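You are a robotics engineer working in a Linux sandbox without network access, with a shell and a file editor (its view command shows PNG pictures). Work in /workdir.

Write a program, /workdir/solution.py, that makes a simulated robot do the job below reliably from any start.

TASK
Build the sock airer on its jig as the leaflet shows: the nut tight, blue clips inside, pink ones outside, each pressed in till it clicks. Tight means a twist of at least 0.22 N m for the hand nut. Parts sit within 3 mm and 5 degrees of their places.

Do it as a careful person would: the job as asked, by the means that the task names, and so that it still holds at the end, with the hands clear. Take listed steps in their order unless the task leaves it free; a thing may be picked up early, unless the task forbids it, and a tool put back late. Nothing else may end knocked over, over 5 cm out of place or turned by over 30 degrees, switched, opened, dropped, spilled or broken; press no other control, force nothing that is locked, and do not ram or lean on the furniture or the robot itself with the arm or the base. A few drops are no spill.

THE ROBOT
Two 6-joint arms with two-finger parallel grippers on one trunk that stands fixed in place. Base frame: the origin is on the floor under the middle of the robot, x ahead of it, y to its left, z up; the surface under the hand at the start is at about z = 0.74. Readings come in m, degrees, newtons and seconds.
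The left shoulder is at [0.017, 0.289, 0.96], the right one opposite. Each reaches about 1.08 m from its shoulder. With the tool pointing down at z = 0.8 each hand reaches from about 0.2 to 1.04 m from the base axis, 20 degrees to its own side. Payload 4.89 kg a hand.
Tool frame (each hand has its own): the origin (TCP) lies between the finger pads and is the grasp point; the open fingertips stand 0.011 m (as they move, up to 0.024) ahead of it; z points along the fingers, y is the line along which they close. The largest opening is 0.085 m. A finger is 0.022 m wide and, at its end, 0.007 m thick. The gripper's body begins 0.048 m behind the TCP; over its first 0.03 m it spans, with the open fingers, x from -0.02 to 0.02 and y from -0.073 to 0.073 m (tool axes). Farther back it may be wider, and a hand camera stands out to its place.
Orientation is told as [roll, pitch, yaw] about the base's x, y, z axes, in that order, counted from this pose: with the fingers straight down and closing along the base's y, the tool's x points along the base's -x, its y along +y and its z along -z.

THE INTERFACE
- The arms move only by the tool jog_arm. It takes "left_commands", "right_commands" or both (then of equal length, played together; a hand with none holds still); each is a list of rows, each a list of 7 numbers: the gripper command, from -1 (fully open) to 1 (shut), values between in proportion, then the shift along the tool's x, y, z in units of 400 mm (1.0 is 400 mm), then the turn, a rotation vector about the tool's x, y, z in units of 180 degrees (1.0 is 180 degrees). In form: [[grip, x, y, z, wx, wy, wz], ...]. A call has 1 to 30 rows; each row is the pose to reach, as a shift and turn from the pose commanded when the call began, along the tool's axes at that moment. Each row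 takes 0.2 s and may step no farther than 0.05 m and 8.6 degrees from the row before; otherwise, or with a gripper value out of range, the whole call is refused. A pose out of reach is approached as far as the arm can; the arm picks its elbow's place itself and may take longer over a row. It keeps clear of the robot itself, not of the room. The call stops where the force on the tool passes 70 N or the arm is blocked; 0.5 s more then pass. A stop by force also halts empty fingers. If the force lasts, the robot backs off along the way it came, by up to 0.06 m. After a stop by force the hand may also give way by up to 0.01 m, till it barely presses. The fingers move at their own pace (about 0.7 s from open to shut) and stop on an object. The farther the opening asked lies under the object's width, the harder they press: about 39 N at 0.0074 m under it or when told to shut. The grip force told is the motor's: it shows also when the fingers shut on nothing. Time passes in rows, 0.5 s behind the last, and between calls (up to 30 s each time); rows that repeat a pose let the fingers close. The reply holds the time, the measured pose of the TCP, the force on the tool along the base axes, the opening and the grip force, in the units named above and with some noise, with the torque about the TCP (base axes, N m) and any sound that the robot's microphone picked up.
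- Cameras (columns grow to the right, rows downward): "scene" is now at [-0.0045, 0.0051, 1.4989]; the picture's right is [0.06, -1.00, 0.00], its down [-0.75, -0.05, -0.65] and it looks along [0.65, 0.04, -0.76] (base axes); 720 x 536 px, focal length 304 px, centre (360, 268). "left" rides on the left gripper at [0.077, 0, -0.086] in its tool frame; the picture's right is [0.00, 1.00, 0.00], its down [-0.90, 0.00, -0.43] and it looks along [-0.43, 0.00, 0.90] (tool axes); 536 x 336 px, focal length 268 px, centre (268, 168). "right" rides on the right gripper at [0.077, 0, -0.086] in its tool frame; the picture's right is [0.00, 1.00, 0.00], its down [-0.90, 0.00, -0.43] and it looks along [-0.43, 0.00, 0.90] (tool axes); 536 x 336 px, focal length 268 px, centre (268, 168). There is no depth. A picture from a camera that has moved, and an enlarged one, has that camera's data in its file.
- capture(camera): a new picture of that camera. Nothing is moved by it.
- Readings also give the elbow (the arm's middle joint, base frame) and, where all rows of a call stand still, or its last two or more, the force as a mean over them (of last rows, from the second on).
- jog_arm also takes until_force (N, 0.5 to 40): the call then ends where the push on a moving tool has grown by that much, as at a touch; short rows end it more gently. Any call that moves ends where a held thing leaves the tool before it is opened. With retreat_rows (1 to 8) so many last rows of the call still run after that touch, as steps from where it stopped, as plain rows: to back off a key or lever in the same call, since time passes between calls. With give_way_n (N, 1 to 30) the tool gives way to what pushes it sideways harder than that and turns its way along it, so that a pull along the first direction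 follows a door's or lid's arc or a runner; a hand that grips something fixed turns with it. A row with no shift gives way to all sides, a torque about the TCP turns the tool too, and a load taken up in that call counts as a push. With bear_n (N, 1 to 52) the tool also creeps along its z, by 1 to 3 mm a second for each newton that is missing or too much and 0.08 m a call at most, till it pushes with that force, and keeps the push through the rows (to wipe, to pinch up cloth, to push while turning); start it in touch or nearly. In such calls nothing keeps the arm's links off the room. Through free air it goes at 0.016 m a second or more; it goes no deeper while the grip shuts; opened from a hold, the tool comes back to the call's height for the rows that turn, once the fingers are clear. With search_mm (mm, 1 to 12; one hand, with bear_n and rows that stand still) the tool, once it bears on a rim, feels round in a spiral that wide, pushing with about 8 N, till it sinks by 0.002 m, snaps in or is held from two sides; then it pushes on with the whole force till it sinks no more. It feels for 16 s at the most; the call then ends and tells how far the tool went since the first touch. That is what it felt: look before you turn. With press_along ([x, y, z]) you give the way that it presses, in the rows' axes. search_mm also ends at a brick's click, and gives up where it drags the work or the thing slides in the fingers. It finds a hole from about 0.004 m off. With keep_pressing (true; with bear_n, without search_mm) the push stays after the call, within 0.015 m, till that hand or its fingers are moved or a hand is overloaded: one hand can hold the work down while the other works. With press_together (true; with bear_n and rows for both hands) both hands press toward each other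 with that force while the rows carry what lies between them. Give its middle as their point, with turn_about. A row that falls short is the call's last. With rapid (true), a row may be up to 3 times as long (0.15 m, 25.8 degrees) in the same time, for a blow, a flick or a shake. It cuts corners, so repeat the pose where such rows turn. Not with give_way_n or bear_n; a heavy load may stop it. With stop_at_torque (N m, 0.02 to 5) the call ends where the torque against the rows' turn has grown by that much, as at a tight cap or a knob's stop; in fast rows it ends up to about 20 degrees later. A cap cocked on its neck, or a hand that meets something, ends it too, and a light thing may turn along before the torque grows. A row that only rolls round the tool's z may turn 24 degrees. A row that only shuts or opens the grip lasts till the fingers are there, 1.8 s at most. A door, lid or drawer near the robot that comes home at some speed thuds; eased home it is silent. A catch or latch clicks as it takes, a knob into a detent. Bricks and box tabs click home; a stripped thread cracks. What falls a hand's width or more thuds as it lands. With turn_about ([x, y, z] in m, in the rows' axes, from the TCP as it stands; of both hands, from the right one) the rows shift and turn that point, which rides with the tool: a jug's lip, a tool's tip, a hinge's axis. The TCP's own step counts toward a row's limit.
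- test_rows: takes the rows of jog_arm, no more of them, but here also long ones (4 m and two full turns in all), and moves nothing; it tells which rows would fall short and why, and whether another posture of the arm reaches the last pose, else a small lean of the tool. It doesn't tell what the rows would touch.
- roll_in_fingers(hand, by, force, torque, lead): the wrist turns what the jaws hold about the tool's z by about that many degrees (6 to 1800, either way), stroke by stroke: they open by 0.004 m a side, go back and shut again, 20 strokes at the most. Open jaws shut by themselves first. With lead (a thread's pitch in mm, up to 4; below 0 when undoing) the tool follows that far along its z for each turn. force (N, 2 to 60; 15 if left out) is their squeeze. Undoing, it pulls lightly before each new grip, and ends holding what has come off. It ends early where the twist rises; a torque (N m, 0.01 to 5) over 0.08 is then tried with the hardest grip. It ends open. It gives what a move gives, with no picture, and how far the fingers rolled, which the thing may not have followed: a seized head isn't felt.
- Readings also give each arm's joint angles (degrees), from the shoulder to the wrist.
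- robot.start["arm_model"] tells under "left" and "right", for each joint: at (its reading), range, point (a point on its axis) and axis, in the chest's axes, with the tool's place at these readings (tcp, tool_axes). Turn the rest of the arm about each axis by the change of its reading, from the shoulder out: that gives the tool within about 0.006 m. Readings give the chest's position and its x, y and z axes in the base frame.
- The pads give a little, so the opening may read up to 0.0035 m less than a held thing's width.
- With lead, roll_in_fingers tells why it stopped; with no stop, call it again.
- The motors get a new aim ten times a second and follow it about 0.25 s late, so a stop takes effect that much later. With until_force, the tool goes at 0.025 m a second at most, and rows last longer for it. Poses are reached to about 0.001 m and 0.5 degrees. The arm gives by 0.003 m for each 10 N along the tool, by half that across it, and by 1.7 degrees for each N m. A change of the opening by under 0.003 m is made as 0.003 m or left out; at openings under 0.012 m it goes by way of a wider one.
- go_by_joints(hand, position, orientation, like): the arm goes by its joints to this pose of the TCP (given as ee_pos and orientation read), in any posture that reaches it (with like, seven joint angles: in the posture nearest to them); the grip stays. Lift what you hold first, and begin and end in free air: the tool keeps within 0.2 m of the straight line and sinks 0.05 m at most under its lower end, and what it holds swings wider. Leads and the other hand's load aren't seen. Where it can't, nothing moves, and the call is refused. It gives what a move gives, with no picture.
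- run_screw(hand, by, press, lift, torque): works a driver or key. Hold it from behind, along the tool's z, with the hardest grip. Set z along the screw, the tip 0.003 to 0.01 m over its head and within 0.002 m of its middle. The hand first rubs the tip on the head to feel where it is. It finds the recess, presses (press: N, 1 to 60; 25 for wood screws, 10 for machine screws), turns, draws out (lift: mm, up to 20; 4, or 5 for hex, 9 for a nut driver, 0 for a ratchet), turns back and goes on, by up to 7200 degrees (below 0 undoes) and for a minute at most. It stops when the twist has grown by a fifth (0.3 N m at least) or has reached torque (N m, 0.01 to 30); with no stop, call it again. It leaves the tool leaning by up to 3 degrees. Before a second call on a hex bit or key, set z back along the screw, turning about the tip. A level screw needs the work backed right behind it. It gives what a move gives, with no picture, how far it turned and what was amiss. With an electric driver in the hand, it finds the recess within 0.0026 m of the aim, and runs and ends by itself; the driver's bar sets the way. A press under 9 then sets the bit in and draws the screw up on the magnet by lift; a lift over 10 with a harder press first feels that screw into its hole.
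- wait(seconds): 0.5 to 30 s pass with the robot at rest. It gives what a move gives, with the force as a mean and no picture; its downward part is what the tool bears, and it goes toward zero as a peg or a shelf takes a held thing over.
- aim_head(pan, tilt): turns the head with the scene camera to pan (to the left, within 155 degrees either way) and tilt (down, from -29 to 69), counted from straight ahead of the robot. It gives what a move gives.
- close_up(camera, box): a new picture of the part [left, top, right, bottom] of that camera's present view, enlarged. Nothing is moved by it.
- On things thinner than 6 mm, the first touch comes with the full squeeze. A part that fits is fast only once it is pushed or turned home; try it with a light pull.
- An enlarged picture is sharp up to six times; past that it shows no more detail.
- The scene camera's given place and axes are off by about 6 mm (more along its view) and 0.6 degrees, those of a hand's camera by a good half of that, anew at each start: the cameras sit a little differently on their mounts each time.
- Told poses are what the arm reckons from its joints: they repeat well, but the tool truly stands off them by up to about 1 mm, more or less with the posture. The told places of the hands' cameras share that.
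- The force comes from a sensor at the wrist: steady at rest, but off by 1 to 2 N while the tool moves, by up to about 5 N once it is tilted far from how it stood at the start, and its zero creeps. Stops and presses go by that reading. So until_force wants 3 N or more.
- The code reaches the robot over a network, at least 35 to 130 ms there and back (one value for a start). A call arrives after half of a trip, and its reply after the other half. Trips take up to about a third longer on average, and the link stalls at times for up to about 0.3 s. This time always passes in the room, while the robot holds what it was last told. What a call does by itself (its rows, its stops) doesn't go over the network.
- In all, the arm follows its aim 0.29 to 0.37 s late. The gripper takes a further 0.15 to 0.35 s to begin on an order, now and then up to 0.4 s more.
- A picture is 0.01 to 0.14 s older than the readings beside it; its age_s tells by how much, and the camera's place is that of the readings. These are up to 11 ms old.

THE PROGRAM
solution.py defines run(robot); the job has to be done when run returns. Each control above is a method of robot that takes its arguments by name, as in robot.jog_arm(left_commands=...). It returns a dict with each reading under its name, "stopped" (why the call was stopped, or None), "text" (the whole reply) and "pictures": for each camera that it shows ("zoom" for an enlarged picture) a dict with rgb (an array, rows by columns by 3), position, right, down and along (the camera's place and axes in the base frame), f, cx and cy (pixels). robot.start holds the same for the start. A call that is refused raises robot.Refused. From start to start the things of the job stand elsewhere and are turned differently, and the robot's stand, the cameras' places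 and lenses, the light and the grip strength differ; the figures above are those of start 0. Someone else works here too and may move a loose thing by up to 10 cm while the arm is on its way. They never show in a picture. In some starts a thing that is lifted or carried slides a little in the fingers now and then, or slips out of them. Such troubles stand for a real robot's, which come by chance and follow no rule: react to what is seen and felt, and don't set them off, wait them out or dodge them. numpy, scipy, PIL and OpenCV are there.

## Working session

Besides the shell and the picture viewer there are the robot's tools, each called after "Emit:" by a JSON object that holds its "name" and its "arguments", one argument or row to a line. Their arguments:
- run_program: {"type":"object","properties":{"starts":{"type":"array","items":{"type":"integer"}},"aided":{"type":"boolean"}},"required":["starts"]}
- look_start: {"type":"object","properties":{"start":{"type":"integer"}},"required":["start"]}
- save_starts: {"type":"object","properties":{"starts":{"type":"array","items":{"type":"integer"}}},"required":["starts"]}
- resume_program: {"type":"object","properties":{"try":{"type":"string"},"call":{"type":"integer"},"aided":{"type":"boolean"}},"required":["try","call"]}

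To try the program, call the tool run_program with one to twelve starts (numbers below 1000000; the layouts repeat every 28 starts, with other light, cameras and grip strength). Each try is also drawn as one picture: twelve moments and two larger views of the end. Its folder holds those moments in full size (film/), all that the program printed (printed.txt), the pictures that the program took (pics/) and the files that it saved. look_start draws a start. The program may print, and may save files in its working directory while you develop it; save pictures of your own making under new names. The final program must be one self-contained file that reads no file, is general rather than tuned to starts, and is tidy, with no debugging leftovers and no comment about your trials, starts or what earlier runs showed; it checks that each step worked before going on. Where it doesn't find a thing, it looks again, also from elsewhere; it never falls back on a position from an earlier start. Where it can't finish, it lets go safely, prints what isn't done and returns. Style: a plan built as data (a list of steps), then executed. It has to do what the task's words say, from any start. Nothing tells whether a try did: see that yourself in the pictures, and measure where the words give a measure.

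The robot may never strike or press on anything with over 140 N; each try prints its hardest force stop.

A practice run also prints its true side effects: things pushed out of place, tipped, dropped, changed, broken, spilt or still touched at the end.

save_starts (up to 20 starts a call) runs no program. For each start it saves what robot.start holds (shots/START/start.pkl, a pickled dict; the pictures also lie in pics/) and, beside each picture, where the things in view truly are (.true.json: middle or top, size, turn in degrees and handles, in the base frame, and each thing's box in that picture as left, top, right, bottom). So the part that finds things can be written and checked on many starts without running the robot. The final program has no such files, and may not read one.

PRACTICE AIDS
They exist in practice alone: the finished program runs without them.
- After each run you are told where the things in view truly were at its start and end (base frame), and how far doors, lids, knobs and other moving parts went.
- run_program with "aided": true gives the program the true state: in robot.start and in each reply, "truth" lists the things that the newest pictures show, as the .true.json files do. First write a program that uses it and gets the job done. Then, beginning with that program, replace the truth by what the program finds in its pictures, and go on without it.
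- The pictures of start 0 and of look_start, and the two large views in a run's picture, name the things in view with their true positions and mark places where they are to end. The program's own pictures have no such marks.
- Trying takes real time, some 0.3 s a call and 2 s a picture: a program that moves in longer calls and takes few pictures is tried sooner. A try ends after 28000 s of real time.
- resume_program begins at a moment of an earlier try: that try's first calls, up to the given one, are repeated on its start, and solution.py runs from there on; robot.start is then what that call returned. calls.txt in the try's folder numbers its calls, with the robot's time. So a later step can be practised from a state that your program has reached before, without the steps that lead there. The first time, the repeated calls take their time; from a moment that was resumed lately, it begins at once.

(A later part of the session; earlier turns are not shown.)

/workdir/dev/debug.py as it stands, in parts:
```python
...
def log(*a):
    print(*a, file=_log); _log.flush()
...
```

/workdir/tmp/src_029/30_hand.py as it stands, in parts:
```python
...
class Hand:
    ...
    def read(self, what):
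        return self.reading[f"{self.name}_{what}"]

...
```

Emit:
{"name": "run_program", "arguments": {
  "starts": [2,4,5,7,11,12,15,19,23,27],
  "aided": true
}}

```text
start 2: the program ran to its end; ended at 1569 s after 652 calls; force stops 0; side effects: none; picture: runs/029_start2/film.png
truly, at the start (base frame, m): airer arm middle [0.782, 0.242, 0.747], turned -33.0 degrees; airer arm middle [0.818, 0.489, 0.747], turned 16.0 degrees; airer arm middle [0.644, 0.389, 0.747], turned -83.0 degrees; airer arm middle [0.785, 0.346, 0.747], turned -25.0 degrees; airer arm middle [0.762, 0.438, 0.747], turned 2.0 degrees; airer arm middle [0.578, 0.133, 0.747], turned -119.0 degrees; sock clip middle [0.956, -0.239, 0.778], turned 17.0 degrees; sock clip middle [0.906, -0.254, 0.778], turned 17.0 degrees; sock clip middle [0.843, -0.225, 0.778], turned 17.0 degrees; sock clip middle [0.943, -0.195, 0.778], turned 17.0 degrees; sock clip middle [0.817, -0.137, 0.778], turned 17.0 degrees; sock clip middle [0.83, -0.181, 0.778], turned 17.0 degrees; sock clip middle [0.866, -0.122, 0.778], turned 17.0 degrees; sock clip middle [0.893, -0.21, 0.778], turned 17.0 degrees; sock clip middle [0.93, -0.151, 0.778], turned 17.0 degrees; sock clip middle [0.88, -0.166, 0.778], turned 17.0 degrees
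truly, at the end (base frame, m): airer arm middle [0.846, 0.091, 0.825], turned 31.0 degrees; airer arm middle [0.846, 0.01, 0.825], turned -29.0 degrees; airer arm middle [0.705, 0.009, 0.825], turned -149.0 degrees; airer arm middle [0.706, 0.09, 0.825], turned 151.0 degrees; airer arm middle [0.775, -0.031, 0.825], turned -90.0 degrees; airer arm middle [0.775, 0.131, 0.825], turned 91.0 degrees; sock clip middle [0.843, 0.011, 0.854], turned -29.0 degrees; sock clip middle [0.775, -0.028, 0.854], turned 90.0 degrees; sock clip middle [0.843, 0.09, 0.854], turned 30.0 degrees; sock clip middle [0.708, 0.011, 0.854], turned 31.0 degrees; sock clip middle [0.775, 0.128, 0.854], turned 91.0 degrees; sock clip middle [0.708, 0.089, 0.854], turned -30.0 degrees; sock clip middle [0.889, 0.117, 0.854], turned 31.0 degrees; sock clip middle [0.775, 0.182, 0.854], turned 90.0 degrees; sock clip middle [0.774, -0.082, 0.854], turned 90.0 degrees; sock clip middle [0.662, -0.017, 0.854], turned 31.0 degrees
fit pink clip 2: practice drop
fit pink clip 2: practice drop
fit pink clip 2: the fingers did not get the pink clip
fit pink clip 2: practice drop
fit pink clip 6: a pose is out of the left hand's reach
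free the hands: the left hand did not get where it was sent: stopped in row 6 (left hand): the held thing left the tool; the commanded pose is now the measured one
fit pink clip 6: the right hand did not get where it was sent: stopped in row 13 (right hand): the held thing left the tool; the commanded pose is now the measured one
The airer is built.

start 4: the program ran to its end; ended at 1210 s after 473 calls; force stops 0; side effects: none; picture: runs/029_start4/film.png
truly, at the start (base frame, m): airer arm middle [0.537, 0.1, 0.747], turned 4.0 degrees; airer arm middle [0.677, 0.156, 0.747], turned 13.0 degrees; airer arm middle [0.596, 0.277, 0.747], turned -1.0 degrees; airer arm middle [0.71, 0.227, 0.747], turned 13.0 degrees; airer arm middle [0.45, 0.029, 0.747], turned -23.0 degrees; airer arm middle [0.712, 0.368, 0.747], turned -51.0 degrees; sock clip middle [0.788, -0.36, 0.778], turned 34.0 degrees; sock clip middle [0.745, -0.39, 0.778], turned 34.0 degrees; sock clip middle [0.677, -0.381, 0.778], turned 34.0 degrees; sock clip middle [0.762, -0.322, 0.778], turned 34.0 degrees; sock clip middle [0.625, -0.305, 0.778], turned 34.0 degrees; sock clip middle [0.651, -0.343, 0.778], turned 34.0 degrees; sock clip middle [0.668, -0.276, 0.778], turned 34.0 degrees; sock clip middle [0.72, -0.352, 0.778], turned 34.0 degrees; sock clip middle [0.736, -0.284, 0.778], turned 34.0 degrees; sock clip middle [0.694, -0.314, 0.778], turned 34.0 degrees
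truly, at the end (base frame, m): airer arm middle [0.696, -0.14, 0.825], turned -29.0 degrees; airer arm middle [0.696, -0.059, 0.825], turned 30.0 degrees; airer arm middle [0.555, -0.061, 0.825], turned 152.0 degrees; airer arm middle [0.556, -0.141, 0.825], turned -149.0 degrees; airer arm middle [0.625, -0.019, 0.825], turned 91.0 degrees; airer arm middle [0.626, -0.181, 0.825], turned -89.0 degrees; sock clip middle [0.626, -0.178, 0.854], turned 91.0 degrees; sock clip middle [0.558, -0.139, 0.854], turned 31.0 degrees; sock clip middle [0.558, -0.062, 0.854], turned 152.0 degrees; sock clip middle [0.693, -0.061, 0.854], turned 31.0 degrees; sock clip middle [0.694, -0.138, 0.854], turned -28.0 degrees; sock clip middle [0.625, -0.022, 0.854], turned 91.0 degrees; sock clip middle [0.696, -0.215, 0.746], turned 109.0 degrees; sock clip middle [0.625, 0.032, 0.854], turned 91.0 degrees; sock clip middle [0.741, -0.164, 0.854], turned -29.0 degrees; sock clip middle [0.74, -0.034, 0.854], turned 31.0 degrees
fit blue clip 4: practice drop
fit pink clip 2: practice drop
fit pink clip 6: no hand can take the pink clip to its place
fit pink clip 6: no hand can take the pink clip to its place
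fit pink clip 6: no hand can take the pink clip to its place
fit pink clip 6: no hand can take the pink clip to its place
fit pink clip 6: no hand can take the pink clip to its place
fit pink clip 6: no hand can take the pink clip to its place
fit pink clip 6: no hand can take the pink clip to its place
fit pink clip 6: no hand can take the pink clip to its place
Not done: fit pink clip 6, square up the airer again, check the clips

start 5: the program ran to its end; ended at 1512 s after 666 calls; force stops 0; side effects: none; picture: runs/029_start5/film.png
truly, at the start (base frame, m): airer arm middle [0.829, 0.167, 0.747], turned -4.0 degrees; airer arm middle [0.847, 0.313, 0.747], turned -80.0 degrees; airer arm middle [0.779, 0.274, 0.747], turned -87.0 degrees; airer arm middle [0.587, 0.338, 0.747], turned 18.0 degrees; airer arm middle [0.651, 0.202, 0.747], turned -144.0 degrees; airer arm middle [0.688, 0.443, 0.747], turned -67.0 degrees; sock clip middle [0.694, -0.308, 0.778], turned -37.0 degrees; sock clip middle [0.653, -0.277, 0.778], turned -37.0 degrees; sock clip middle [0.638, -0.209, 0.778], turned -37.0 degrees; sock clip middle [0.722, -0.271, 0.778], turned -37.0 degrees; sock clip middle [0.693, -0.135, 0.778], turned -37.0 degrees; sock clip middle [0.666, -0.172, 0.778], turned -37.0 degrees; sock clip middle [0.735, -0.166, 0.778], turned -37.0 degrees; sock clip middle [0.68, -0.24, 0.778], turned -37.0 degrees; sock clip middle [0.749, -0.234, 0.778], turned -37.0 degrees; sock clip middle [0.708, -0.203, 0.778], turned -37.0 degrees
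truly, at the end (base frame, m): airer arm middle [0.776, -0.081, 0.825], turned -89.0 degrees; airer arm middle [0.776, 0.081, 0.825], turned 90.0 degrees; airer arm middle [0.845, 0.04, 0.825], turned 31.0 degrees; airer arm middle [0.705, 0.04, 0.825], turned 151.0 degrees; airer arm middle [0.845, -0.041, 0.825], turned -30.0 degrees; airer arm middle [0.705, -0.04, 0.825], turned -150.0 degrees; sock clip middle [0.708, 0.039, 0.854], turned 151.0 degrees; sock clip middle [0.707, -0.039, 0.854], turned 29.0 degrees; sock clip middle [0.843, 0.039, 0.854], turned 31.0 degrees; sock clip middle [0.776, 0.078, 0.854], turned -90.0 degrees; sock clip middle [0.776, -0.078, 0.854], turned 91.0 degrees; sock clip middle [0.843, -0.039, 0.854], turned -29.0 degrees; sock clip middle [0.776, -0.132, 0.854], turned -89.0 degrees; sock clip middle [0.661, 0.065, 0.854], turned -29.0 degrees; sock clip middle [0.66, -0.066, 0.854], turned 30.0 degrees; sock clip middle [0.775, 0.132, 0.854], turned -89.0 degrees
fit blue clip 4: practice drop
fit blue clip 4: practice drop
fit pink clip 4: practice drop
The airer is built.

start 7: the program ran to its end; ended at 1175 s after 395 calls; force stops 0; side effects: none; picture: runs/029_start7/film.png
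truly, at the start (base frame, m): airer arm middle [0.688, 0.349, 0.747], turned -12.0 degrees; airer arm middle [0.877, 0.137, 0.747], turned 40.0 degrees; airer arm middle [0.764, 0.231, 0.747], turned 8.0 degrees; airer arm middle [0.91, 0.28, 0.747], turned 28.0 degrees; airer arm middle [0.675, 0.086, 0.747], turned 57.0 degrees; airer arm middle [0.789, 0.419, 0.747], turned 78.0 degrees; sock clip middle [0.807, -0.415, 0.778], turned -13.0 degrees; sock clip middle [0.756, -0.404, 0.778], turned -13.0 degrees; sock clip middle [0.716, -0.347, 0.778], turned -13.0 degrees; sock clip middle [0.817, -0.37, 0.778], turned -13.0 degrees; sock clip middle [0.736, -0.258, 0.778], turned -13.0 degrees; sock clip middle [0.726, -0.303, 0.778], turned -13.0 degrees; sock clip middle [0.787, -0.269, 0.778], turned -13.0 degrees; sock clip middle [0.766, -0.359, 0.778], turned -13.0 degrees; sock clip middle [0.827, -0.326, 0.778], turned -13.0 degrees; sock clip middle [0.777, -0.314, 0.778], turned -13.0 degrees
truly, at the end (base frame, m): airer arm middle [0.895, -0.09, 0.825], turned -28.0 degrees; airer arm middle [0.824, 0.031, 0.825], turned 91.0 degrees; airer arm middle [0.894, -0.009, 0.825], turned 31.0 degrees; airer arm middle [0.754, -0.092, 0.825], turned -149.0 degrees; airer arm middle [0.825, -0.131, 0.825], turned -89.0 degrees; airer arm middle [0.754, -0.011, 0.825], turned 151.0 degrees; sock clip middle [0.757, -0.09, 0.854], turned 30.0 degrees; sock clip middle [0.727, -0.021, 0.746], turned 77.0 degrees; sock clip middle [0.824, 0.028, 0.854], turned 91.0 degrees; sock clip middle [0.757, -0.012, 0.854], turned -29.0 degrees; sock clip middle [0.892, -0.088, 0.854], turned -28.0 degrees; sock clip middle [0.892, -0.011, 0.854], turned 31.0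 degrees; sock clip middle [0.787, -0.269, 0.778], turned -13.0 degrees; sock clip middle [0.766, -0.359, 0.778], turned -13.0 degrees; sock clip middle [0.827, -0.326, 0.778], turned -13.0 degrees; sock clip middle [0.777, -0.314, 0.778], turned -13.0 degrees
fit blue clip 5: practice drop
fit blue clip 5: practice drop
fit blue clip 6: no hand can take the blue clip to its place
fit blue clip 6: no hand can take the blue clip to its place
fit blue clip 6: no hand can take the blue clip to its place
fit blue clip 6: no hand can take the blue clip to its place
fit blue clip 6: no hand can take the blue clip to its place
fit blue clip 6: no hand can take the blue clip to its place
fit blue clip 6: no hand can take the blue clip to its place
fit blue clip 6: no hand can take the blue clip to its place
Not done: fit blue clip 6, fit pink clip 1, fit pink clip 2, fit pink clip 3, fit pink clip 4, fit pink clip 5, fit pink clip 6, square up the airer again, check the clips

start 11: the program ran to its end; ended at 1553 s after 691 calls; force stops 0; side effects: none; picture: runs/029_start11/film.png
truly, at the start (base frame, m): airer arm middle [0.777, 0.11, 0.747], turned -14.0 degrees; airer arm middle [0.584, 0.169, 0.747], turned -159.0 degrees; airer arm middle [0.522, 0.03, 0.747], turned -176.0 degrees; airer arm middle [0.728, 0.189, 0.747], turned -151.0 degrees; airer arm middle [0.69, 0.356, 0.747], turned 85.0 degrees; airer arm middle [0.562, 0.339, 0.747], turned 84.0 degrees; sock clip middle [0.719, -0.455, 0.778], turned -34.0 degrees; sock clip middle [0.676, -0.426, 0.778], turned -34.0 degrees; sock clip middle [0.659, -0.358, 0.778], turned -34.0 degrees; sock clip middle [0.745, -0.417, 0.778], turned -34.0 degrees; sock clip middle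 [0.711, -0.282, 0.778], turned -34.0 degrees; sock clip middle [0.685, -0.32, 0.778], turned -34.0 degrees; sock clip middle [0.754, -0.312, 0.778], turned -34.0 degrees; sock clip middle [0.702, -0.388, 0.778], turned -34.0 degrees; sock clip middle [0.771, -0.379, 0.778], turned -34.0 degrees; sock clip middle [0.728, -0.35, 0.778], turned -34.0 degrees
truly, at the end (base frame, m): airer arm middle [0.796, -0.091, 0.825], turned -30.0 degrees; airer arm middle [0.725, 0.031, 0.825], turned 91.0 degrees; airer arm middle [0.655, -0.01, 0.825], turned 150.0 degrees; airer arm middle [0.795, -0.008, 0.825], turned 31.0 degrees; airer arm middle [0.726, -0.131, 0.825], turned -89.0 degrees; airer arm middle [0.656, -0.091, 0.825], turned -149.0 degrees; sock clip middle [0.793, -0.089, 0.854], turned 149.0 degrees; sock clip middle [0.659, -0.09, 0.854], turned 31.0 degrees; sock clip middle [0.658, -0.011, 0.854], turned -30.0 degrees; sock clip middle [0.726, -0.128, 0.854], turned -90.0 degrees; sock clip middle [0.793, -0.01, 0.854], turned 31.0 degrees; sock clip middle [0.725, 0.028, 0.854], turned -89.0 degrees; sock clip middle [0.724, 0.082, 0.854], turned -90.0 degrees; sock clip middle [0.613, -0.118, 0.854], turned 30.0 degrees; sock clip middle [0.84, -0.117, 0.854], turned -30.0 degrees; sock clip middle [0.611, 0.016, 0.854], turned -30.0 degrees
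fit blue clip 5: practice drop
fit blue clip 6: practice drop
fit blue clip 6: practice drop
fit blue clip 6: the blue clip does not stand in its hole
The airer is built.

start 12: the program ran to its end; ended at 3026 s after 1327 calls; force stops 0; side effects: none; picture: runs/029_start12/film.png
truly, at the start (base frame, m): airer arm middle [0.612, 0.179, 0.747], turned 143.0 degrees; airer arm middle [0.78, 0.449, 0.747], turned -33.0 degrees; airer arm middle [0.625, 0.273, 0.747], turned 22.0 degrees; airer arm middle [0.653, 0.36, 0.747], turned 168.0 degrees; airer arm middle [0.884, 0.334, 0.747], turned 62.0 degrees; airer arm middle [0.772, 0.186, 0.747], turned -81.0 degrees; sock clip middle [0.776, -0.335, 0.778], turned 3.0 degrees; sock clip middle [0.724, -0.338, 0.778], turned 3.0 degrees; sock clip middle [0.669, -0.295, 0.778], turned 3.0 degrees; sock clip middle [0.773, -0.289, 0.778], turned 3.0 degrees; sock clip middle [0.664, -0.203, 0.778], turned 3.0 degrees; sock clip middle [0.667, -0.249, 0.778], turned 3.0 degrees; sock clip middle [0.716, -0.2, 0.778], turned 3.0 degrees; sock clip middle [0.721, -0.292, 0.778], turned 3.0 degrees; sock clip middle [0.771, -0.243, 0.778], turned 3.0 degrees; sock clip middle [0.719, -0.246, 0.778], turned 3.0 degrees
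truly, at the end (base frame, m): airer arm middle [0.776, 0.081, 0.825], turned 89.0 degrees; airer arm middle [0.844, -0.041, 0.825], turned -30.0 degrees; airer arm middle [0.705, 0.041, 0.825], turned 150.0 degrees; airer arm middle [0.704, -0.039, 0.825], turned -151.0 degrees; airer arm middle [0.773, -0.081, 0.825], turned -91.0 degrees; airer arm middle [0.845, 0.04, 0.825], turned 31.0 degrees; sock clip middle [0.773, -0.078, 0.854], turned -91.0 degrees; sock clip middle [0.842, -0.04, 0.854], turned -30.0 degrees; sock clip middle [0.707, -0.038, 0.854], turned 29.0 degrees; sock clip middle [0.708, 0.039, 0.854], turned -29.0 degrees; sock clip middle [0.842, 0.039, 0.854], turned 30.0 degrees; sock clip middle [0.776, 0.078, 0.854], turned 90.0 degrees; sock clip middle [0.777, 0.132, 0.854], turned 89.0 degrees; sock clip middle [0.66, -0.064, 0.854], turned 29.0 degrees; sock clip middle [0.773, -0.101, 0.746], turned -161.0 degrees; sock clip middle [0.661, 0.066, 0.854], turned -30.0 degrees
fit arm 5: the left hand did not get where it was sent: stopped in row 11 (left hand): the held thing left the tool; the commanded pose is now the measured one
fit arm 5: the green arm is not made out in the fingers
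fit blue clip 5: the robot refused an order: row 1 steps farther than a row can; nothing moved
fit pink clip 2: the right hand did not get where it was sent: stopped in row 5 (right hand): the held thing left the tool; the commanded pose is now the measured one
fit pink clip 4: practice drop
fit pink clip 4: practice drop
fit pink clip 6: a pink clip is not to be found
fit pink clip 6: no hand can take the pink clip to its place
fit pink clip 6: no hand can take the pink clip to its place
fit pink clip 6: no hand can take the pink clip to its place
fit pink clip 6: no hand can take the pink clip to its place
fit pink clip 6: no hand can take the pink clip to its place
fit pink clip 6: no hand can take the pink clip to its place
fit pink clip 6: no hand can take the pink clip to its place
Not done: fit pink clip 6, square up the airer again, check the clips

start 15: the program ran to its end; ended at 1920 s after 857 calls; force stops 0; side effects: none; picture: runs/029_start15/film.png
truly, at the start (base frame, m): airer arm middle [0.691, 0.172, 0.747], turned -174.0 degrees; airer arm middle [0.523, 0.421, 0.747], turned -153.0 degrees; airer arm middle [0.653, 0.243, 0.747], turned 26.0 degrees; airer arm middle [0.615, 0.31, 0.747], turned 2.0 degrees; airer arm middle [0.759, 0.345, 0.747], turned 7.0 degrees; airer arm middle [0.74, 0.464, 0.747], turned -133.0 degrees; sock clip middle [0.662, -0.361, 0.778], turned -28.0 degrees; sock clip middle [0.616, -0.336, 0.778], turned -28.0 degrees; sock clip middle [0.593, -0.271, 0.778], turned -28.0 degrees; sock clip middle [0.684, -0.321, 0.778], turned -28.0 degrees; sock clip middle [0.636, -0.19, 0.778], turned -28.0 degrees; sock clip middle [0.615, -0.231, 0.778], turned -28.0 degrees; sock clip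 middle [0.682, -0.215, 0.778], turned -28.0 degrees; sock clip middle [0.638, -0.296, 0.778], turned -28.0 degrees; sock clip middle [0.706, -0.28, 0.778], turned -28.0 degrees; sock clip middle [0.66, -0.256, 0.778], turned -28.0 degrees
truly, at the end (base frame, m): airer arm middle [0.675, -0.081, 0.825], turned -90.0 degrees; airer arm middle [0.605, 0.04, 0.825], turned 150.0 degrees; airer arm middle [0.746, -0.041, 0.825], turned -29.0 degrees; airer arm middle [0.746, 0.04, 0.825], turned 30.0 degrees; airer arm middle [0.676, 0.081, 0.825], turned 90.0 degrees; airer arm middle [0.606, -0.041, 0.825], turned -150.0 degrees; sock clip middle [0.675, -0.078, 0.854], turned -90.0 degrees; sock clip middle [0.608, -0.04, 0.854], turned 30.0 degrees; sock clip middle [0.676, 0.078, 0.854], turned -90.0 degrees; sock clip middle [0.608, 0.039, 0.854], turned -30.0 degrees; sock clip middle [0.743, -0.039, 0.854], turned -29.0 degrees; sock clip middle [0.743, 0.039, 0.854], turned -149.0 degrees; sock clip middle [0.79, -0.066, 0.854], turned -30.0 degrees; sock clip middle [0.561, 0.065, 0.854], turned -30.0 degrees; sock clip middle [0.675, -0.132, 0.854], turned -90.0 degrees; sock clip middle [0.675, 0.132, 0.854], turned 90.0 degrees
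fit arm 6: the left hand did not get where it was sent: stopped in row 11 (left hand): the held thing left the tool; the commanded pose is now the measured one
fit arm 6: the left hand did not get where it was sent: stopped in row 5 (left hand): the held thing left the tool; the commanded pose is now the measured one
fit arm 6: the left hand did not get where it was sent: stopped in row 4 (left hand): the held thing left the tool; the commanded pose is now the measured one
start the nut: the left hand did not get where it was sent: stopped in row 6 (left hand): the held thing left the tool; the commanded pose is now the measured one
fit blue clip 2: the right hand did not get where it was sent: stopped in row 10 (right hand): the held thing left the tool; the commanded pose is now the measured one
fit blue clip 3: practice drop
fit blue clip 4: practice drop
fit pink clip 5: practice drop
The airer is built.

start 19: the program ran to its end; ended at 1488 s after 674 calls; force stops 0; side effects: none; picture: runs/029_start19/film.png
truly, at the start (base frame, m): airer arm middle [0.551, 0.167, 0.747], turned 11.0 degrees; airer arm middle [0.407, 0.237, 0.747], turned -134.0 degrees; airer arm middle [0.544, 0.29, 0.747], turned 20.0 degrees; airer arm middle [0.724, 0.283, 0.747], turned -19.0 degrees; airer arm middle [0.564, 0.42, 0.747], turned -12.0 degrees; airer arm middle [0.612, 0.546, 0.747], turned -5.0 degrees; sock clip middle [0.523, -0.323, 0.778], turned -30.0 degrees; sock clip middle [0.479, -0.296, 0.778], turned -30.0 degrees; sock clip middle [0.457, -0.23, 0.778], turned -30.0 degrees; sock clip middle [0.547, -0.283, 0.778], turned -30.0 degrees; sock clip middle [0.504, -0.151, 0.778], turned -30.0 degrees; sock clip middle [0.48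, -0.191, 0.778], turned -30.0 degrees; sock clip middle [0.549, -0.177, 0.778], turned -30.0 degrees; sock clip middle [0.502, -0.257, 0.778], turned -30.0 degrees; sock clip middle [0.57, -0.243, 0.778], turned -30.0 degrees; sock clip middle [0.525, -0.217, 0.778], turned -30.0 degrees
truly, at the end (base frame, m): airer arm middle [0.625, -0.081, 0.825], turned -90.0 degrees; airer arm middle [0.625, 0.081, 0.825], turned 91.0 degrees; airer arm middle [0.695, 0.04, 0.825], turned 31.0 degrees; airer arm middle [0.696, -0.041, 0.825], turned -29.0 degrees; airer arm middle [0.555, 0.04, 0.825], turned 151.0 degrees; airer arm middle [0.555, -0.041, 0.825], turned -150.0 degrees; sock clip middle [0.625, -0.078, 0.854], turned -90.0 degrees; sock clip middle [0.557, -0.039, 0.854], turned 31.0 degrees; sock clip middle [0.625, 0.078, 0.854], turned -89.0 degrees; sock clip middle [0.558, 0.039, 0.854], turned -29.0 degrees; sock clip middle [0.693, -0.039, 0.854], turned -29.0 degrees; sock clip middle [0.692, 0.039, 0.854], turned 30.0 degrees; sock clip middle [0.739, 0.067, 0.854], turned 31.0 degrees; sock clip middle [0.511, -0.067, 0.854], turned -150.0 degrees; sock clip middle [0.511, 0.065, 0.854], turned -30.0 degrees; sock clip middle [0.624, 0.132, 0.854], turned 91.0 degrees
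fit blue clip 5: practice drop
fit pink clip 3: practice drop
fit pink clip 3: the fingers did not get the pink clip
fit pink clip 3: the fingers did not get the pink clip
fit pink clip 3: the fingers did not get the pink clip
fit pink clip 5: practice drop
The airer is built.

start 23: the program ran to its end; ended at 1550 s after 721 calls; force stops 0; side effects: none; picture: runs/029_start23/film.png
truly, at the start (base frame, m): airer arm middle [0.844, -0.103, 0.747], turned -68.0 degrees; airer arm middle [0.38, 0.165, 0.747], turned 79.0 degrees; airer arm middle [0.463, 0.131, 0.747], turned 48.0 degrees; airer arm middle [0.729, 0.352, 0.747], turned 89.0 degrees; airer arm middle [0.522, 0.282, 0.747], turned 22.0 degrees; airer arm middle [0.602, 0.442, 0.747], turned 47.0 degrees; sock clip middle [0.782, -0.388, 0.778], turned -20.0 degrees; sock clip middle [0.733, -0.371, 0.778], turned -20.0 degrees; sock clip middle [0.699, -0.31, 0.778], turned -20.0 degrees; sock clip middle [0.797, -0.345, 0.778], turned -20.0 degrees; sock clip middle [0.73, -0.223, 0.778], turned -20.0 degrees; sock clip middle [0.715, -0.267, 0.778], turned -20.0 degrees; sock clip middle [0.779, -0.241, 0.778], turned -20.0 degrees; sock clip middle [0.748, -0.327, 0.778], turned -20.0 degrees; sock clip middle [0.813, -0.302, 0.778], turned -20.0 degrees; sock clip middle [0.764, -0.284, 0.778], turned -20.0 degrees
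truly, at the end (base frame, m): airer arm middle [0.695, -0.01, 0.825], turned 30.0 degrees; airer arm middle [0.554, -0.01, 0.825], turned 151.0 degrees; airer arm middle [0.624, 0.031, 0.825], turned 91.0 degrees; airer arm middle [0.624, -0.131, 0.825], turned -90.0 degrees; airer arm middle [0.554, -0.09, 0.825], turned -150.0 degrees; airer arm middle [0.695, -0.091, 0.825], turned -30.0 degrees; sock clip middle [0.693, -0.089, 0.854], turned -29.0 degrees; sock clip middle [0.557, -0.089, 0.854], turned 30.0 degrees; sock clip middle [0.557, -0.012, 0.854], turned -29.0 degrees; sock clip middle [0.624, -0.128, 0.854], turned 90.0 degrees; sock clip middle [0.692, -0.011, 0.854], turned -150.0 degrees; sock clip middle [0.624, 0.028, 0.854], turned 91.0 degrees; sock clip middle [0.739, 0.016, 0.854], turned 30.0 degrees; sock clip middle [0.51, -0.116, 0.854], turned 30.0 degrees; sock clip middle [0.74, -0.116, 0.854], turned -29.0 degrees; sock clip middle [0.623, 0.082, 0.854], turned 91.0 degrees
fit blue clip 1: practice drop
fit blue clip 1: practice drop
fit blue clip 1: practice drop
The airer is built.

start 27: the program ran to its end; ended at 1943 s after 1034 calls; force stops 0; side effects: none; picture: runs/029_start27/film.png
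truly, at the start (base frame, m): airer arm middle [0.859, -0.08, 0.747], turned -84.0 degrees; airer arm middle [0.493, 0.053, 0.747], turned -107.0 degrees; airer arm middle [0.652, 0.128, 0.747], turned -86.0 degrees; airer arm middle [0.727, 0.226, 0.747], turned 178.0 degrees; airer arm middle [0.499, 0.424, 0.747], turned 56.0 degrees; airer arm middle [0.55, 0.304, 0.747], turned 161.0 degrees; sock clip middle [0.756, -0.475, 0.778], turned -6.0 degrees; sock clip middle [0.704, -0.469, 0.778], turned -6.0 degrees; sock clip middle [0.658, -0.418, 0.778], turned -6.0 degrees; sock clip middle [0.761, -0.429, 0.778], turned -6.0 degrees; sock clip middle [0.667, -0.327, 0.778], turned -6.0 degrees; sock clip middle [0.663, -0.372, 0.778], turned -6.0 degrees; sock clip middle [0.719, -0.332, 0.778], turned -6.0 degrees; sock clip middle [0.709, -0.424, 0.778], turned -6.0 degrees; sock clip middle [0.766, -0.383, 0.778], turned -6.0 degrees; sock clip middle [0.714, -0.378, 0.778], turned -6.0 degrees
truly, at the end (base frame, m): airer arm middle [0.746, -0.14, 0.825], turned -29.0 degrees; airer arm middle [0.747, -0.061, 0.825], turned 29.0 degrees; airer arm middle [0.606, -0.141, 0.825], turned -148.0 degrees; airer arm middle [0.605, -0.06, 0.825], turned 151.0 degrees; airer arm middle [0.676, -0.181, 0.825], turned -88.0 degrees; airer arm middle [0.676, -0.019, 0.825], turned 90.0 degrees; sock clip middle [0.743, -0.139, 0.854], turned -29.0 degrees; sock clip middle [0.676, -0.178, 0.854], turned 92.0 degrees; sock clip middle [0.608, -0.062, 0.854], turned -29.0 degrees; sock clip middle [0.608, -0.14, 0.854], turned 31.0 degrees; sock clip middle [0.744, -0.062, 0.854], turned 29.0 degrees; sock clip middle [0.676, -0.022, 0.854], turned -90.0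 degrees; sock clip middle [0.675, 0.032, 0.854], turned -89.0 degrees; sock clip middle [0.562, -0.168, 0.854], turned 31.0 degrees; sock clip middle [0.678, -0.232, 0.854], turned 91.0 degrees; sock clip middle [0.561, -0.036, 0.854], turned -29.0 degrees
square up the airer: the airer stands 0.8 degrees askew
fit blue clip 2: practice drop
fit blue clip 2: the blue clip stops 8 mm over its seat
fit pink clip 2: practice drop
The airer is built.
```

```bash
cd /workdir; echo S12; grep -B7 -m1 'TROUBLE the robot refused' runs/029_start12/log.txt | cut -c1-220; echo S2;  grep -B9 -m1 'TROUBLE a pose is out' runs/029_start2/log.txt | grep -v '^  fit'| cut -c1-220; echo S19; grep -B8 'TROUBLE the fingers did not' runs/029_start19/log.txt | grep 'CHOOSE\|until_force\|TROUBLE\|32\.\|3[0-9]\.[0-9] $' | cut -c1-200; echo S11; grep -B12 -A2 -m1 'TROUBLE the blue clip does not stand' runs/029_start11/log.txt | grep -v '^  fit' | cut -c1-180
```

```text
S12
    settle x1 [0.7755, -0.3343, 0.8472] [0.1, -0.2, 3.6] key err [-0.02  0.14  0.3 ] ang 0.31
    t1020.9 r 12 {'until_force': 5} [0.7755, -0.3342, 0.8133] [0.1, -0.2, 3.6] F [0.0, -0.6, 1.4] w 0.0236 0.0 
    t1022.7 r 2  [0.7754, -0.3342, 0.8132] [0.1, -0.2, 3.6] F [0.0, -0.4, 1.6] w 0.012 34.7 
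    t1024.3 r 4 {'until_force': 15} [0.7756, -0.3344, 0.8292] [0.1, -0.2, 3.6] F [0.4, -0.5, 0.6] w 0.012 34.3 
PICK -> [-0.2 0.0 3.8 | 0.00 0.00 0.00] key [-0.18  0.   66.8 ]
LOOKOUT -> [0. 0. 0.]
    t1027.0 r 10  [0.7752, -0.2537, 0.9199] [0.0, 0.3, 30.8] F [0.3, -0.7, 1.0] w 0.0 28.2 heard: thud | stopped in row 9 (right hand): the held thing left the tool; the commanded pose is now the measured one
TROUBLE the robot refused an order: row 1 steps farther than a row can; nothing moved
S2
MEASURE_HOLD -> [-10.7 -0.2 6.1 | -4.03 0.01 89.98] key [-15.14  -0.21  68.91]
TROUBLE a pose is out of the left hand's reach
S19
CHOOSE_GRASP -> cost 51 right pink clip at [547.6 -81.2 824.1 | 89.98 0.43 -60.72] tool [552.6 -78.6 845.6 | 0.43 -5.98 29.23] hold [7.8 -0.0 20.8 | -84.00 0.00 90.00] rolls 8 51 spare 0.273 0.242 STA
    t1072.2 r 12 {'until_force': 5} [0.5526, -0.0784, 0.8486] [0.4, -6.3, 28.7] F [0.4, -0.9, 0.9] w 0.0248 0.0 stopped in row 12 (right hand): touch
TROUBLE the fingers did not get the pink clip
    t1123.9 l 12 {'until_force': 5} [0.5518, -0.0787, 0.8486] [0.7, 6.6, -150.7] F [0.0, 0.7, 1.7] w 0.0248 0.1 stopped in row 12 (left hand): touch
TROUBLE the fingers did not get the pink clip
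CHOOSE_GRASP -> cost 68 right pink clip at [547.5 -81.2 823.9 | -90.52 -0.07 118.96] tool [547.3 -81.3 846.8 | 0.08 -24.52 28.92] hold [9.3 -0.0 20.9 | 66.00 -0.00 -90.00] rolls 8 57 spare 0.189 0.180
    t1176.1 r 12 {'until_force': 5} [0.5466, -0.0812, 0.8495] [0.3, -24.7, 28.1] F [0.4, -0.9, 1.2] w 0.0256 0.0 stopped in row 12 (right hand): touch
TROUBLE the fingers did not get the pink clip
S11
MEASURE_HOLD -> [0.7 0.1 8.3 | 0.28 -0.02 -179.99] key [ 0.74  0.44 71.27]
    settle x1 [0.7912, -0.0869, 0.9059] [0.2, -0.1, 149.1] key err [-0.08  0.15 -0.27] ang 0.50
LINE_UP -> in seat frame [-0.1 0.6 12.7 | -0.49 0.07 0.10] key err [-0.14  0.09 12.73]
    t1190.6 r 30 {'until_force': 4} [0.7913, -0.0868, 0.8954] [0.2, -0.1, 149.1] F [-0.2, -0.5, 0.3] w 0.0121 38.9 stopped in row 17 (right hand): touch
ENGAGE -> [-0.0 0.8 2.2 | -0.49 0.07 0.10]
    t1194.1 r 28 {'until_force': 24} [0.7916, -0.0866, 0.8953] [0.1, 0.0, 149.1] F [0.2, -0.7, 2.4] w 0.0121 39.3 stopped in row 14 (right hand): touch
    t1198.5 r 28 {'until_force': 32} [0.7917, -0.0864, 0.8953] [0.1, 0.0, 149.1] F [-0.4, -0.5, 3.2] w 0.0121 38.8 stopped in row 19 (right hand): touch
    t1204.2 r 28 {'until_force': 40} [0.7922, -0.0865, 0.8954] [-0.1, 0.3, 149.1] F [0.0, -0.3, 3.3] w 0.0121 38.1 stopped in row 25 (right hand): touch
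    t1205.7 r 2  [0.7912, -0.0868, 0.8942] [0.2, -0.1, 149.1] F [-0.6, -0.4, -0.4] w 0.0235 0.1 
    t1207.3 r 5  [0.7908, -0.0866, 0.9284] [0.1, -0.1, 149.1] F [-1.0, -0.4, -0.8] w 0.0235 0.0 
TROUBLE the blue clip does not stand in its hole
   TRUTH sock clip [0.847, -0.068, 0.824] 35.0 tilt 91 [0.817, 0.831]
CHECKPOINT 516 fit blue clip 6
```

```bash
cd /workdir && grep '^SURVEY' runs/029_start27/log.txt | cut -c1-170; cat > dev/fin.py <<'EOF'
import sys,re,glob
# last survey of each run: worst offsets at the pink holes, and the truth's worst
for d in sorted(glob.glob('/workdir/runs/'+sys.argv[1]+'*')):
    L=open(d+'/log.txt').read().split('\n')
    s=[l for l in L if l.startswith('SURVEY')]
    f=[l for l in L if l.startswith('FINAL')]
    ys=lambda l:[float(y) for y in re.findall(r' y(-?[\d.]+) a',l)]
    t=re.findall(r'clip\d\((\d+) (-?[\d.]+) (\d+)',f[0]) if f else []
    print(d[14:],'n',len(s),'first',ys(s[0]),'last',ys(s[-1]),'true pink',[float(y) for r,y,z in t if int(r)>100], 'pecks',sum("'until_force': 4}" in l for l in L))
EOF
python dev/fin.py 029
```

```text
SURVEY -> 2.56 (x-0.2 y5.5 a3.1) (x-0.8 y6.8 a3.4) (x-0.4 y6.4 a2.8) (x0.5 y6.7 a3.3) (x1.0 y6.0 a3.4) (x0.6 y5.5 a3.4)
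SURVEY -> 1.65 (x-0.1 y1.7 a1.4) (x-1.0 y4.2 a2.2) (x-0.5 y4.9 a2.1) (x0.5 y5.8 a2.8) (x1.4 y4.6 a2.7) (x1.0 y3.0 a2.2)
SURVEY -> 0.40 (x0.1 y-1.8 a-0.0) (x-1.2 y0.9 a0.9) (x-0.9 y2.1 a0.9) (x0.4 y3.4 a1.6) (x1.6 y2.1 a1.5) (x1.4 y0.0 a0.9)
SURVEY -> 0.85 (x-0.2 y-0.6 a0.4) (x-1.0 y2.3 a1.3) (x-0.5 y3.4 a1.4) (x0.7 y4.1 a2.1) (x1.5 y2.8 a1.9) (x1.0 y0.9 a1.3)
SURVEY -> 0.85 (x-0.1 y-0.6 a0.4) (x-1.0 y2.3 a1.3) (x-0.5 y3.4 a1.4) (x0.6 y4.1 a2.1) (x1.5 y2.9 a1.9) (x1.0 y0.9 a1.3)
SURVEY -> 0.44 (x0.4 y-1.6 a0.0) (x-0.9 y0.9 a0.9) (x-0.8 y2.1 a1.0) (x0.2 y3.2 a1.6) (x1.4 y2.4 a1.5) (x1.4 y0.4 a0.9)
SURVEY -> 0.54 (x0.6 y-1.5 a0.1) (x-0.8 y0.9 a1.0) (x-1.0 y2.3 a1.1) (x0.0 y3.5 a1.7) (x1.4 y2.8 a1.6) (x1.6 y0.7 a1.0)
SURVEY -> 0.49 (x0.7 y-1.3 a0.0) (x-0.5 y0.9 a1.0) (x-0.8 y1.9 a1.1) (x-0.0 y3.1 a1.7) (x1.1 y2.6 a1.6) (x1.4 y0.8 a1.0)
SURVEY -> 1.15 (x0.7 y-1.3 a-0.0) (x-1.3 y2.8 a1.3) (x-1.1 y5.0 a2.0) (x-0.6 y5.0 a2.4) (x-0.8 y3.5 a2.4) (x0.8 y1.9 a2.0)
SURVEY -> 0.31 (x0.6 y-3.8 a-1.0) (x-1.3 y-0.0 a0.4) (x-1.0 y2.7 a1.2) (x-0.5 y3.4 a1.6) (x-0.1 y2.5 a1.6) (x0.9 y0.6 a1.2)
SURVEY -> 0.30 (x0.6 y-3.5 a-1.0) (x-1.0 y-0.0 a0.4) (x-1.0 y2.3 a1.2) (x-0.5 y3.1 a1.5) (x1.1 y2.5 a1.6) (x0.9 y1.0 a1.3)
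029_start11 n 5 first [3.3, 2.8, 0.6, 4.4, 1.4, 3.4] last [0.9, 0.1, -0.6, 2.4, 1.5, -0.5] true pink [0.5, 0.7, 4.0, -1.7] pecks 31
029_start12 n 2 first [5.0, 1.2, 3.6, 1.3, 2.1, 3.0] last [2.4, -1.7, 0.5, -1.5, -0.6, 0.5] true pink [-2.9, -1.0, -2.2] pecks 42
029_start15 n 6 first [3.6, 3.3, 2.4, 2.4, 2.8, 2.2] last [0.6, 0.6, 0.2, 0.1, 0.5, -1.2] true pink [0.2, -0.3, 0.3, -0.3] pecks 29
029_start19 n 5 first [4.1, 3.2, 3.8, 3.7, 4.1, 3.5] last [1.1, 0.1, 0.4, 0.1, 1.1, 0.4] true pink [0.9, 0.7, 0.3, 0.8] pecks 27
029_start2 n 4 first [4.8, 3.8, 3.6, 4.2, 1.8, 4.5] last [1.6, 0.2, -0.6, 0.7, -0.7, 2.1] true pink [1.3, -0.1, 0.9, -1.2] pecks 25
029_start23 n 5 first [3.2, 4.8, 5.6, 3.2, 2.6, 3.6] last [-0.1, 1.6, 1.9, -0.5, -1.1, -0.1] true pink [0.2, 2.1, -0.9, 0.1] pecks 55
029_start27 n 11 first [5.5, 6.8, 6.4, 6.7, 6.0, 5.5] last [-3.5, -0.0, 2.3, 3.1, 2.5, 1.0] true pink [1.1, 2.8, 3.3, 3.5] pecks 116
029_start4 n 2 first [4.5, 1.8, 3.0, 6.2, 6.3, 4.9] last [1.1, -1.7, -0.8, 2.0, 2.3, 1.1] true pink [3.0, -0.4, -0.3] pecks 21
029_start5 n 5 first [5.1, 5.3, 2.8, 3.4, 2.2, 5.6] last [0.7, 0.6, -0.5, -0.3, -1.2, 1.3] true pink [-0.6, -0.5, -1.3, 0.9] pecks 27
029_start7 n 2 first [4.5, 4.0, 3.1, 4.0, 3.2, 3.8] last [0.4, 0.5, 0.5, 1.5, 0.0, -0.1] true pink [] pecks 15
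```

```bash
cd /workdir && python - <<'EOF'
import re,glob,numpy as np
for d in sorted(glob.glob('runs/02[679]_*')):
    L=open(d+'/log.txt').read().split('\n')
    s=[l for l in L if l.startswith('SURVEY')]; f=[l for l in L if l.startswith('FINAL')]
    if not f: continue
    A=lambda l:[float(y) for y in re.findall(r' a(-?[\d.]+)\)',l)]
    print(d[5:].ljust(12),'hub',re.findall(r'hub\d\((.*?)\)',f[0]),'arm yaws',re.findall(r'arm\d\(.*? y(-?\d+)',f[0]),'surveys',[(l.split()[2],round(np.mean(A(l)),1)) for l in s[:2]+s[-1:]])
EOF
grep 'roll_in' runs/029_start11/log.txt runs/029_start27/log.txt | cut -c1-420 | sed 's/.*CALL roll_in_fingers//' | awk 'NR%4==0'; python - <<'EOF'
import json,glob
j=json.load(open(sorted(glob.glob('/workdir/shots/0/pics/*scene.true.json'))[0]))
t=j if isinstance(j,list) else j.get('things',j)
for x in t:
    if 'hub' in str(x) or 'place' in str(x) or 'end' in str(x): print(x)
EOF
```

```text
026_start11  hub [] arm yaws ['-0', '-0', '2', '-3', '2', '-0'] surveys [('2.01', np.float64(nan)), ('0.65', np.float64(nan)), ('0.77', np.float64(nan))]
026_start12  hub [] arm yaws ['2', '2', '-0', '-0', '-0', '1'] surveys [('1.54', np.float64(nan)), ('-0.14', np.float64(nan)), ('0.16', np.float64(nan))]
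026_start15  hub [] arm yaws ['1', '2', '1', '1', '-0', '1'] surveys [('2.01', np.float64(nan)), ('0.40', np.float64(nan)), ('0.20', np.float64(nan))]
026_start16  hub [] arm yaws ['-0', '-0', '-0', '1', '2', '1'] surveys [('0.67', np.float64(nan)), ('-0.57', np.float64(nan)), ('0.08', np.float64(nan))]
026_start18  hub [] arm yaws ['1', '1', '1', '1', '1', '1'] surveys [('2.04', np.float64(nan)), ('0.12', np.float64(nan)), ('0.43', np.float64(nan))]
026_start19  hub [] arm yaws ['1', '2', '2', '1', '1', '1'] surveys [('0.55', np.float64(nan)), ('0.04', np.float64(nan)), ('-0.18', np.float64(nan))]
026_start2   hub [] arm yaws ['-0', '-0', '-0', '-0', '-0', '1'] surveys [('1.13', np.float64(nan)), ('-0.49', np.float64(nan)), ('0.12', np.float64(nan))]
026_start22  hub [] arm yaws ['1', '-0', '-0', '-0', '-1', '-0'] surveys [('1.08', np.float64(nan)), ('0.17', np.float64(nan)), ('-0.74', np.float64(nan))]
026_start4   hub [] arm yaws ['1', '1', '1', '-3', '2', '2'] surveys [('1.89', np.float64(nan)), ('1.42', np.float64(nan)), ('1.05', np.float64(nan))]
026_start5   hub [] arm yaws ['1', '-0', '-0', '-0', '-0', '1'] surveys [('1.33', np.float64(nan)), ('0.08', np.float64(nan)), ('0.08', np.float64(nan))]
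026_start7   hub [] arm yaws ['2', '2', '3', '1', '2', '4'] surveys [('1.56', np.float64(nan)), ('0.69', np.float64(nan)), ('0.28', np.float64(nan))]
026_start9   hub [] arm yaws ['1', '1', '0', '1', '0', '2'] surveys [('1.38', np.float64(nan)), ('-0.02', np.float64(nan)), ('0.13', np.float64(nan))]
027_start11  hub [] arm yaws ['2', '2', '2', '1', '1', '-0'] surveys [('-0.08', np.float64(0.2)), ('1.57', np.float64(1.9)), ('-0.02', np.float64(0.3))]
027_start12  hub [] arm yaws ['-0', '1', '1', '1', '1', '-0'] surveys [('-0.05', np.float64(0.0)), ('1.55', np.float64(2.0)), ('0.38', np.float64(0.8))]
027_start15  hub [] arm yaws ['2', '2', '2', '2', '2', '2'] surveys [('0.42', np.float64(0.4)), ('1.83', np.float64(2.4)), ('0.19', np.float64(0.7))]
027_start19  hub [] arm yaws ['1', '-0', '-0', '-0', '-0', '-0'] surveys [('-0.24', np.float64(-0.3)), ('1.22', np.float64(1.6)), ('0.13', np.float64(0.5))]
027_start2   hub [] arm yaws ['1', '-0', '1', '1', '-0', '-0'] surveys [('-0.10', np.float64(-0.2)), ('1.09', np.float64(1.4)), ('-0.00', np.float64(0.4))]
027_start23  hub [] arm yaws ['1', '1', '1', '-0', '-0', '-0'] surveys [('-0.17', np.float64(-0.2)), ('1.47', np.float64(1.9)), ('-0.15', np.float64(0.2))]
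027_start27  hub [] arm yaws ['1', '1', '2', '0', '-2', '1'] surveys [('-0.20', np.float64(-0.3)), ('1.91', np.float64(2.2)), ('0.32', np.float64(0.6))]
027_start4   hub [] arm yaws ['-0', '-0', '1', '-0', '1', '1'] surveys [('0.31', np.float64(0.2)), ('1.80', np.float64(2.2)), ('0.16', np.float64(0.6))]
027_start5   hub [] arm yaws ['2', '-0', '1', '1', '1', '1'] surveys [('-0.13', np.float64(-0.1)), ('2.14', np.float64(2.6)), ('0.41', np.float64(0.8))]
027_start7   hub [] arm yaws ['-0', '-0', '-1', '1', '1', '-0'] surveys [('0.34', np.float64(0.4)), ('1.24', np.float64(1.6)), ('-0.24', np.float64(0.1))]
029_start11  hub [] arm yaws ['1', '1', '-0', '1', '1', '-0'] surveys [('1.14', np.float64(1.2)), ('-0.24', np.float64(-0.3)), ('0.27', np.float64(0.3))]
029_start12  hub [] arm yaws ['1', '-1', '-0', '-1', '-1', '-0'] surveys [('1.12', np.float64(1.5)), ('-0.08', np.float64(0.3)), ('-0.08', np.float64(0.3))]
029_start15  hub [] arm yaws ['1', '-0', '-0', '-0', '-0', '-0'] surveys [('1.17', np.float64(1.4)), ('-0.41', np.float64(-0.2)), ('0.02', np.float64(0.2))]
029_start19  hub [] arm yaws ['1', '1', '1', '1', '-0', '-0'] surveys [('1.56', np.float64(2.0)), ('-0.08', np.float64(0.4)), ('0.16', np.float64(0.6))]
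029_start2   hub [] arm yaws ['1', '1', '1', '1', '-0', '1'] surveys [('1.58', np.float64(2.0)), ('-0.05', np.float64(0.3)), ('0.16', np.float64(0.6))]
029_start23  hub [] arm yaws ['-0', '1', '1', '-0', '-0', '-0'] surveys [('1.59', np.float64(2.0)), ('-0.04', np.float64(0.4)), ('0.07', np.float64(0.4))]
029_start27  hub [] arm yaws ['-1', '0', '1', '2', '2', '1'] surveys [('2.56', np.float64(3.2)), ('1.65', np.float64(2.2)), ('0.30', np.float64(0.8))]
029_start4   hub [] arm yaws ['1', '0', '1', '2', '1', '1'] surveys [('1.85', np.float64(2.4)), ('0.20', np.float64(0.7)), ('0.20', np.float64(0.7))]
029_start5   hub [] arm yaws ['-0', '1', '-0', '1', '-0', '1'] surveys [('1.70', np.float64(2.1)), ('-0.03', np.float64(0.4)), ('-0.03', np.float64(0.4))]
029_start7   hub [] arm yaws ['2', '1', '1', '1', '1', '1'] surveys [('1.56', np.float64(2.0)), ('0.14', np.float64(0.6)), ('0.14', np.float64(0.6))]
 {'hand': 'right', 'by': 720, 'lead': np.float64(1.25), 'torque': 0.3} fingers rolled: 359.0 | strokes: 5 | stopped: the twist at the wrist rose to the torque asked for [0.7255, -0.0491, 0.8637] [0.1, -0.4, 5.4] [-0.4, -0.2, -0.7] [0.02, -0.06, 0.0] 0.0508
 {'hand': 'right', 'by': 720, 'lead': np.float64(1.25), 'torque': 0.3} fingers rolled: 387.0 | strokes: 5 | stopped: the twist at the wrist rose to the torque asked for [0.6752, -0.0993, 0.8631] [-0.5, 0.3, 36.8] [0.6, -0.5, 0.3] [0.05, 0.09, 0.05] 0.05
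numpy/_core/fromnumeric.py:3860: RuntimeWarning: Mean of empty slice.
  return _methods._mean(a, axis=axis, dtype=dtype,
numpy/_core/_methods.py:144: RuntimeWarning: invalid value encountered in scalar divide
  ret = ret.dtype.type(ret / rcount)
```

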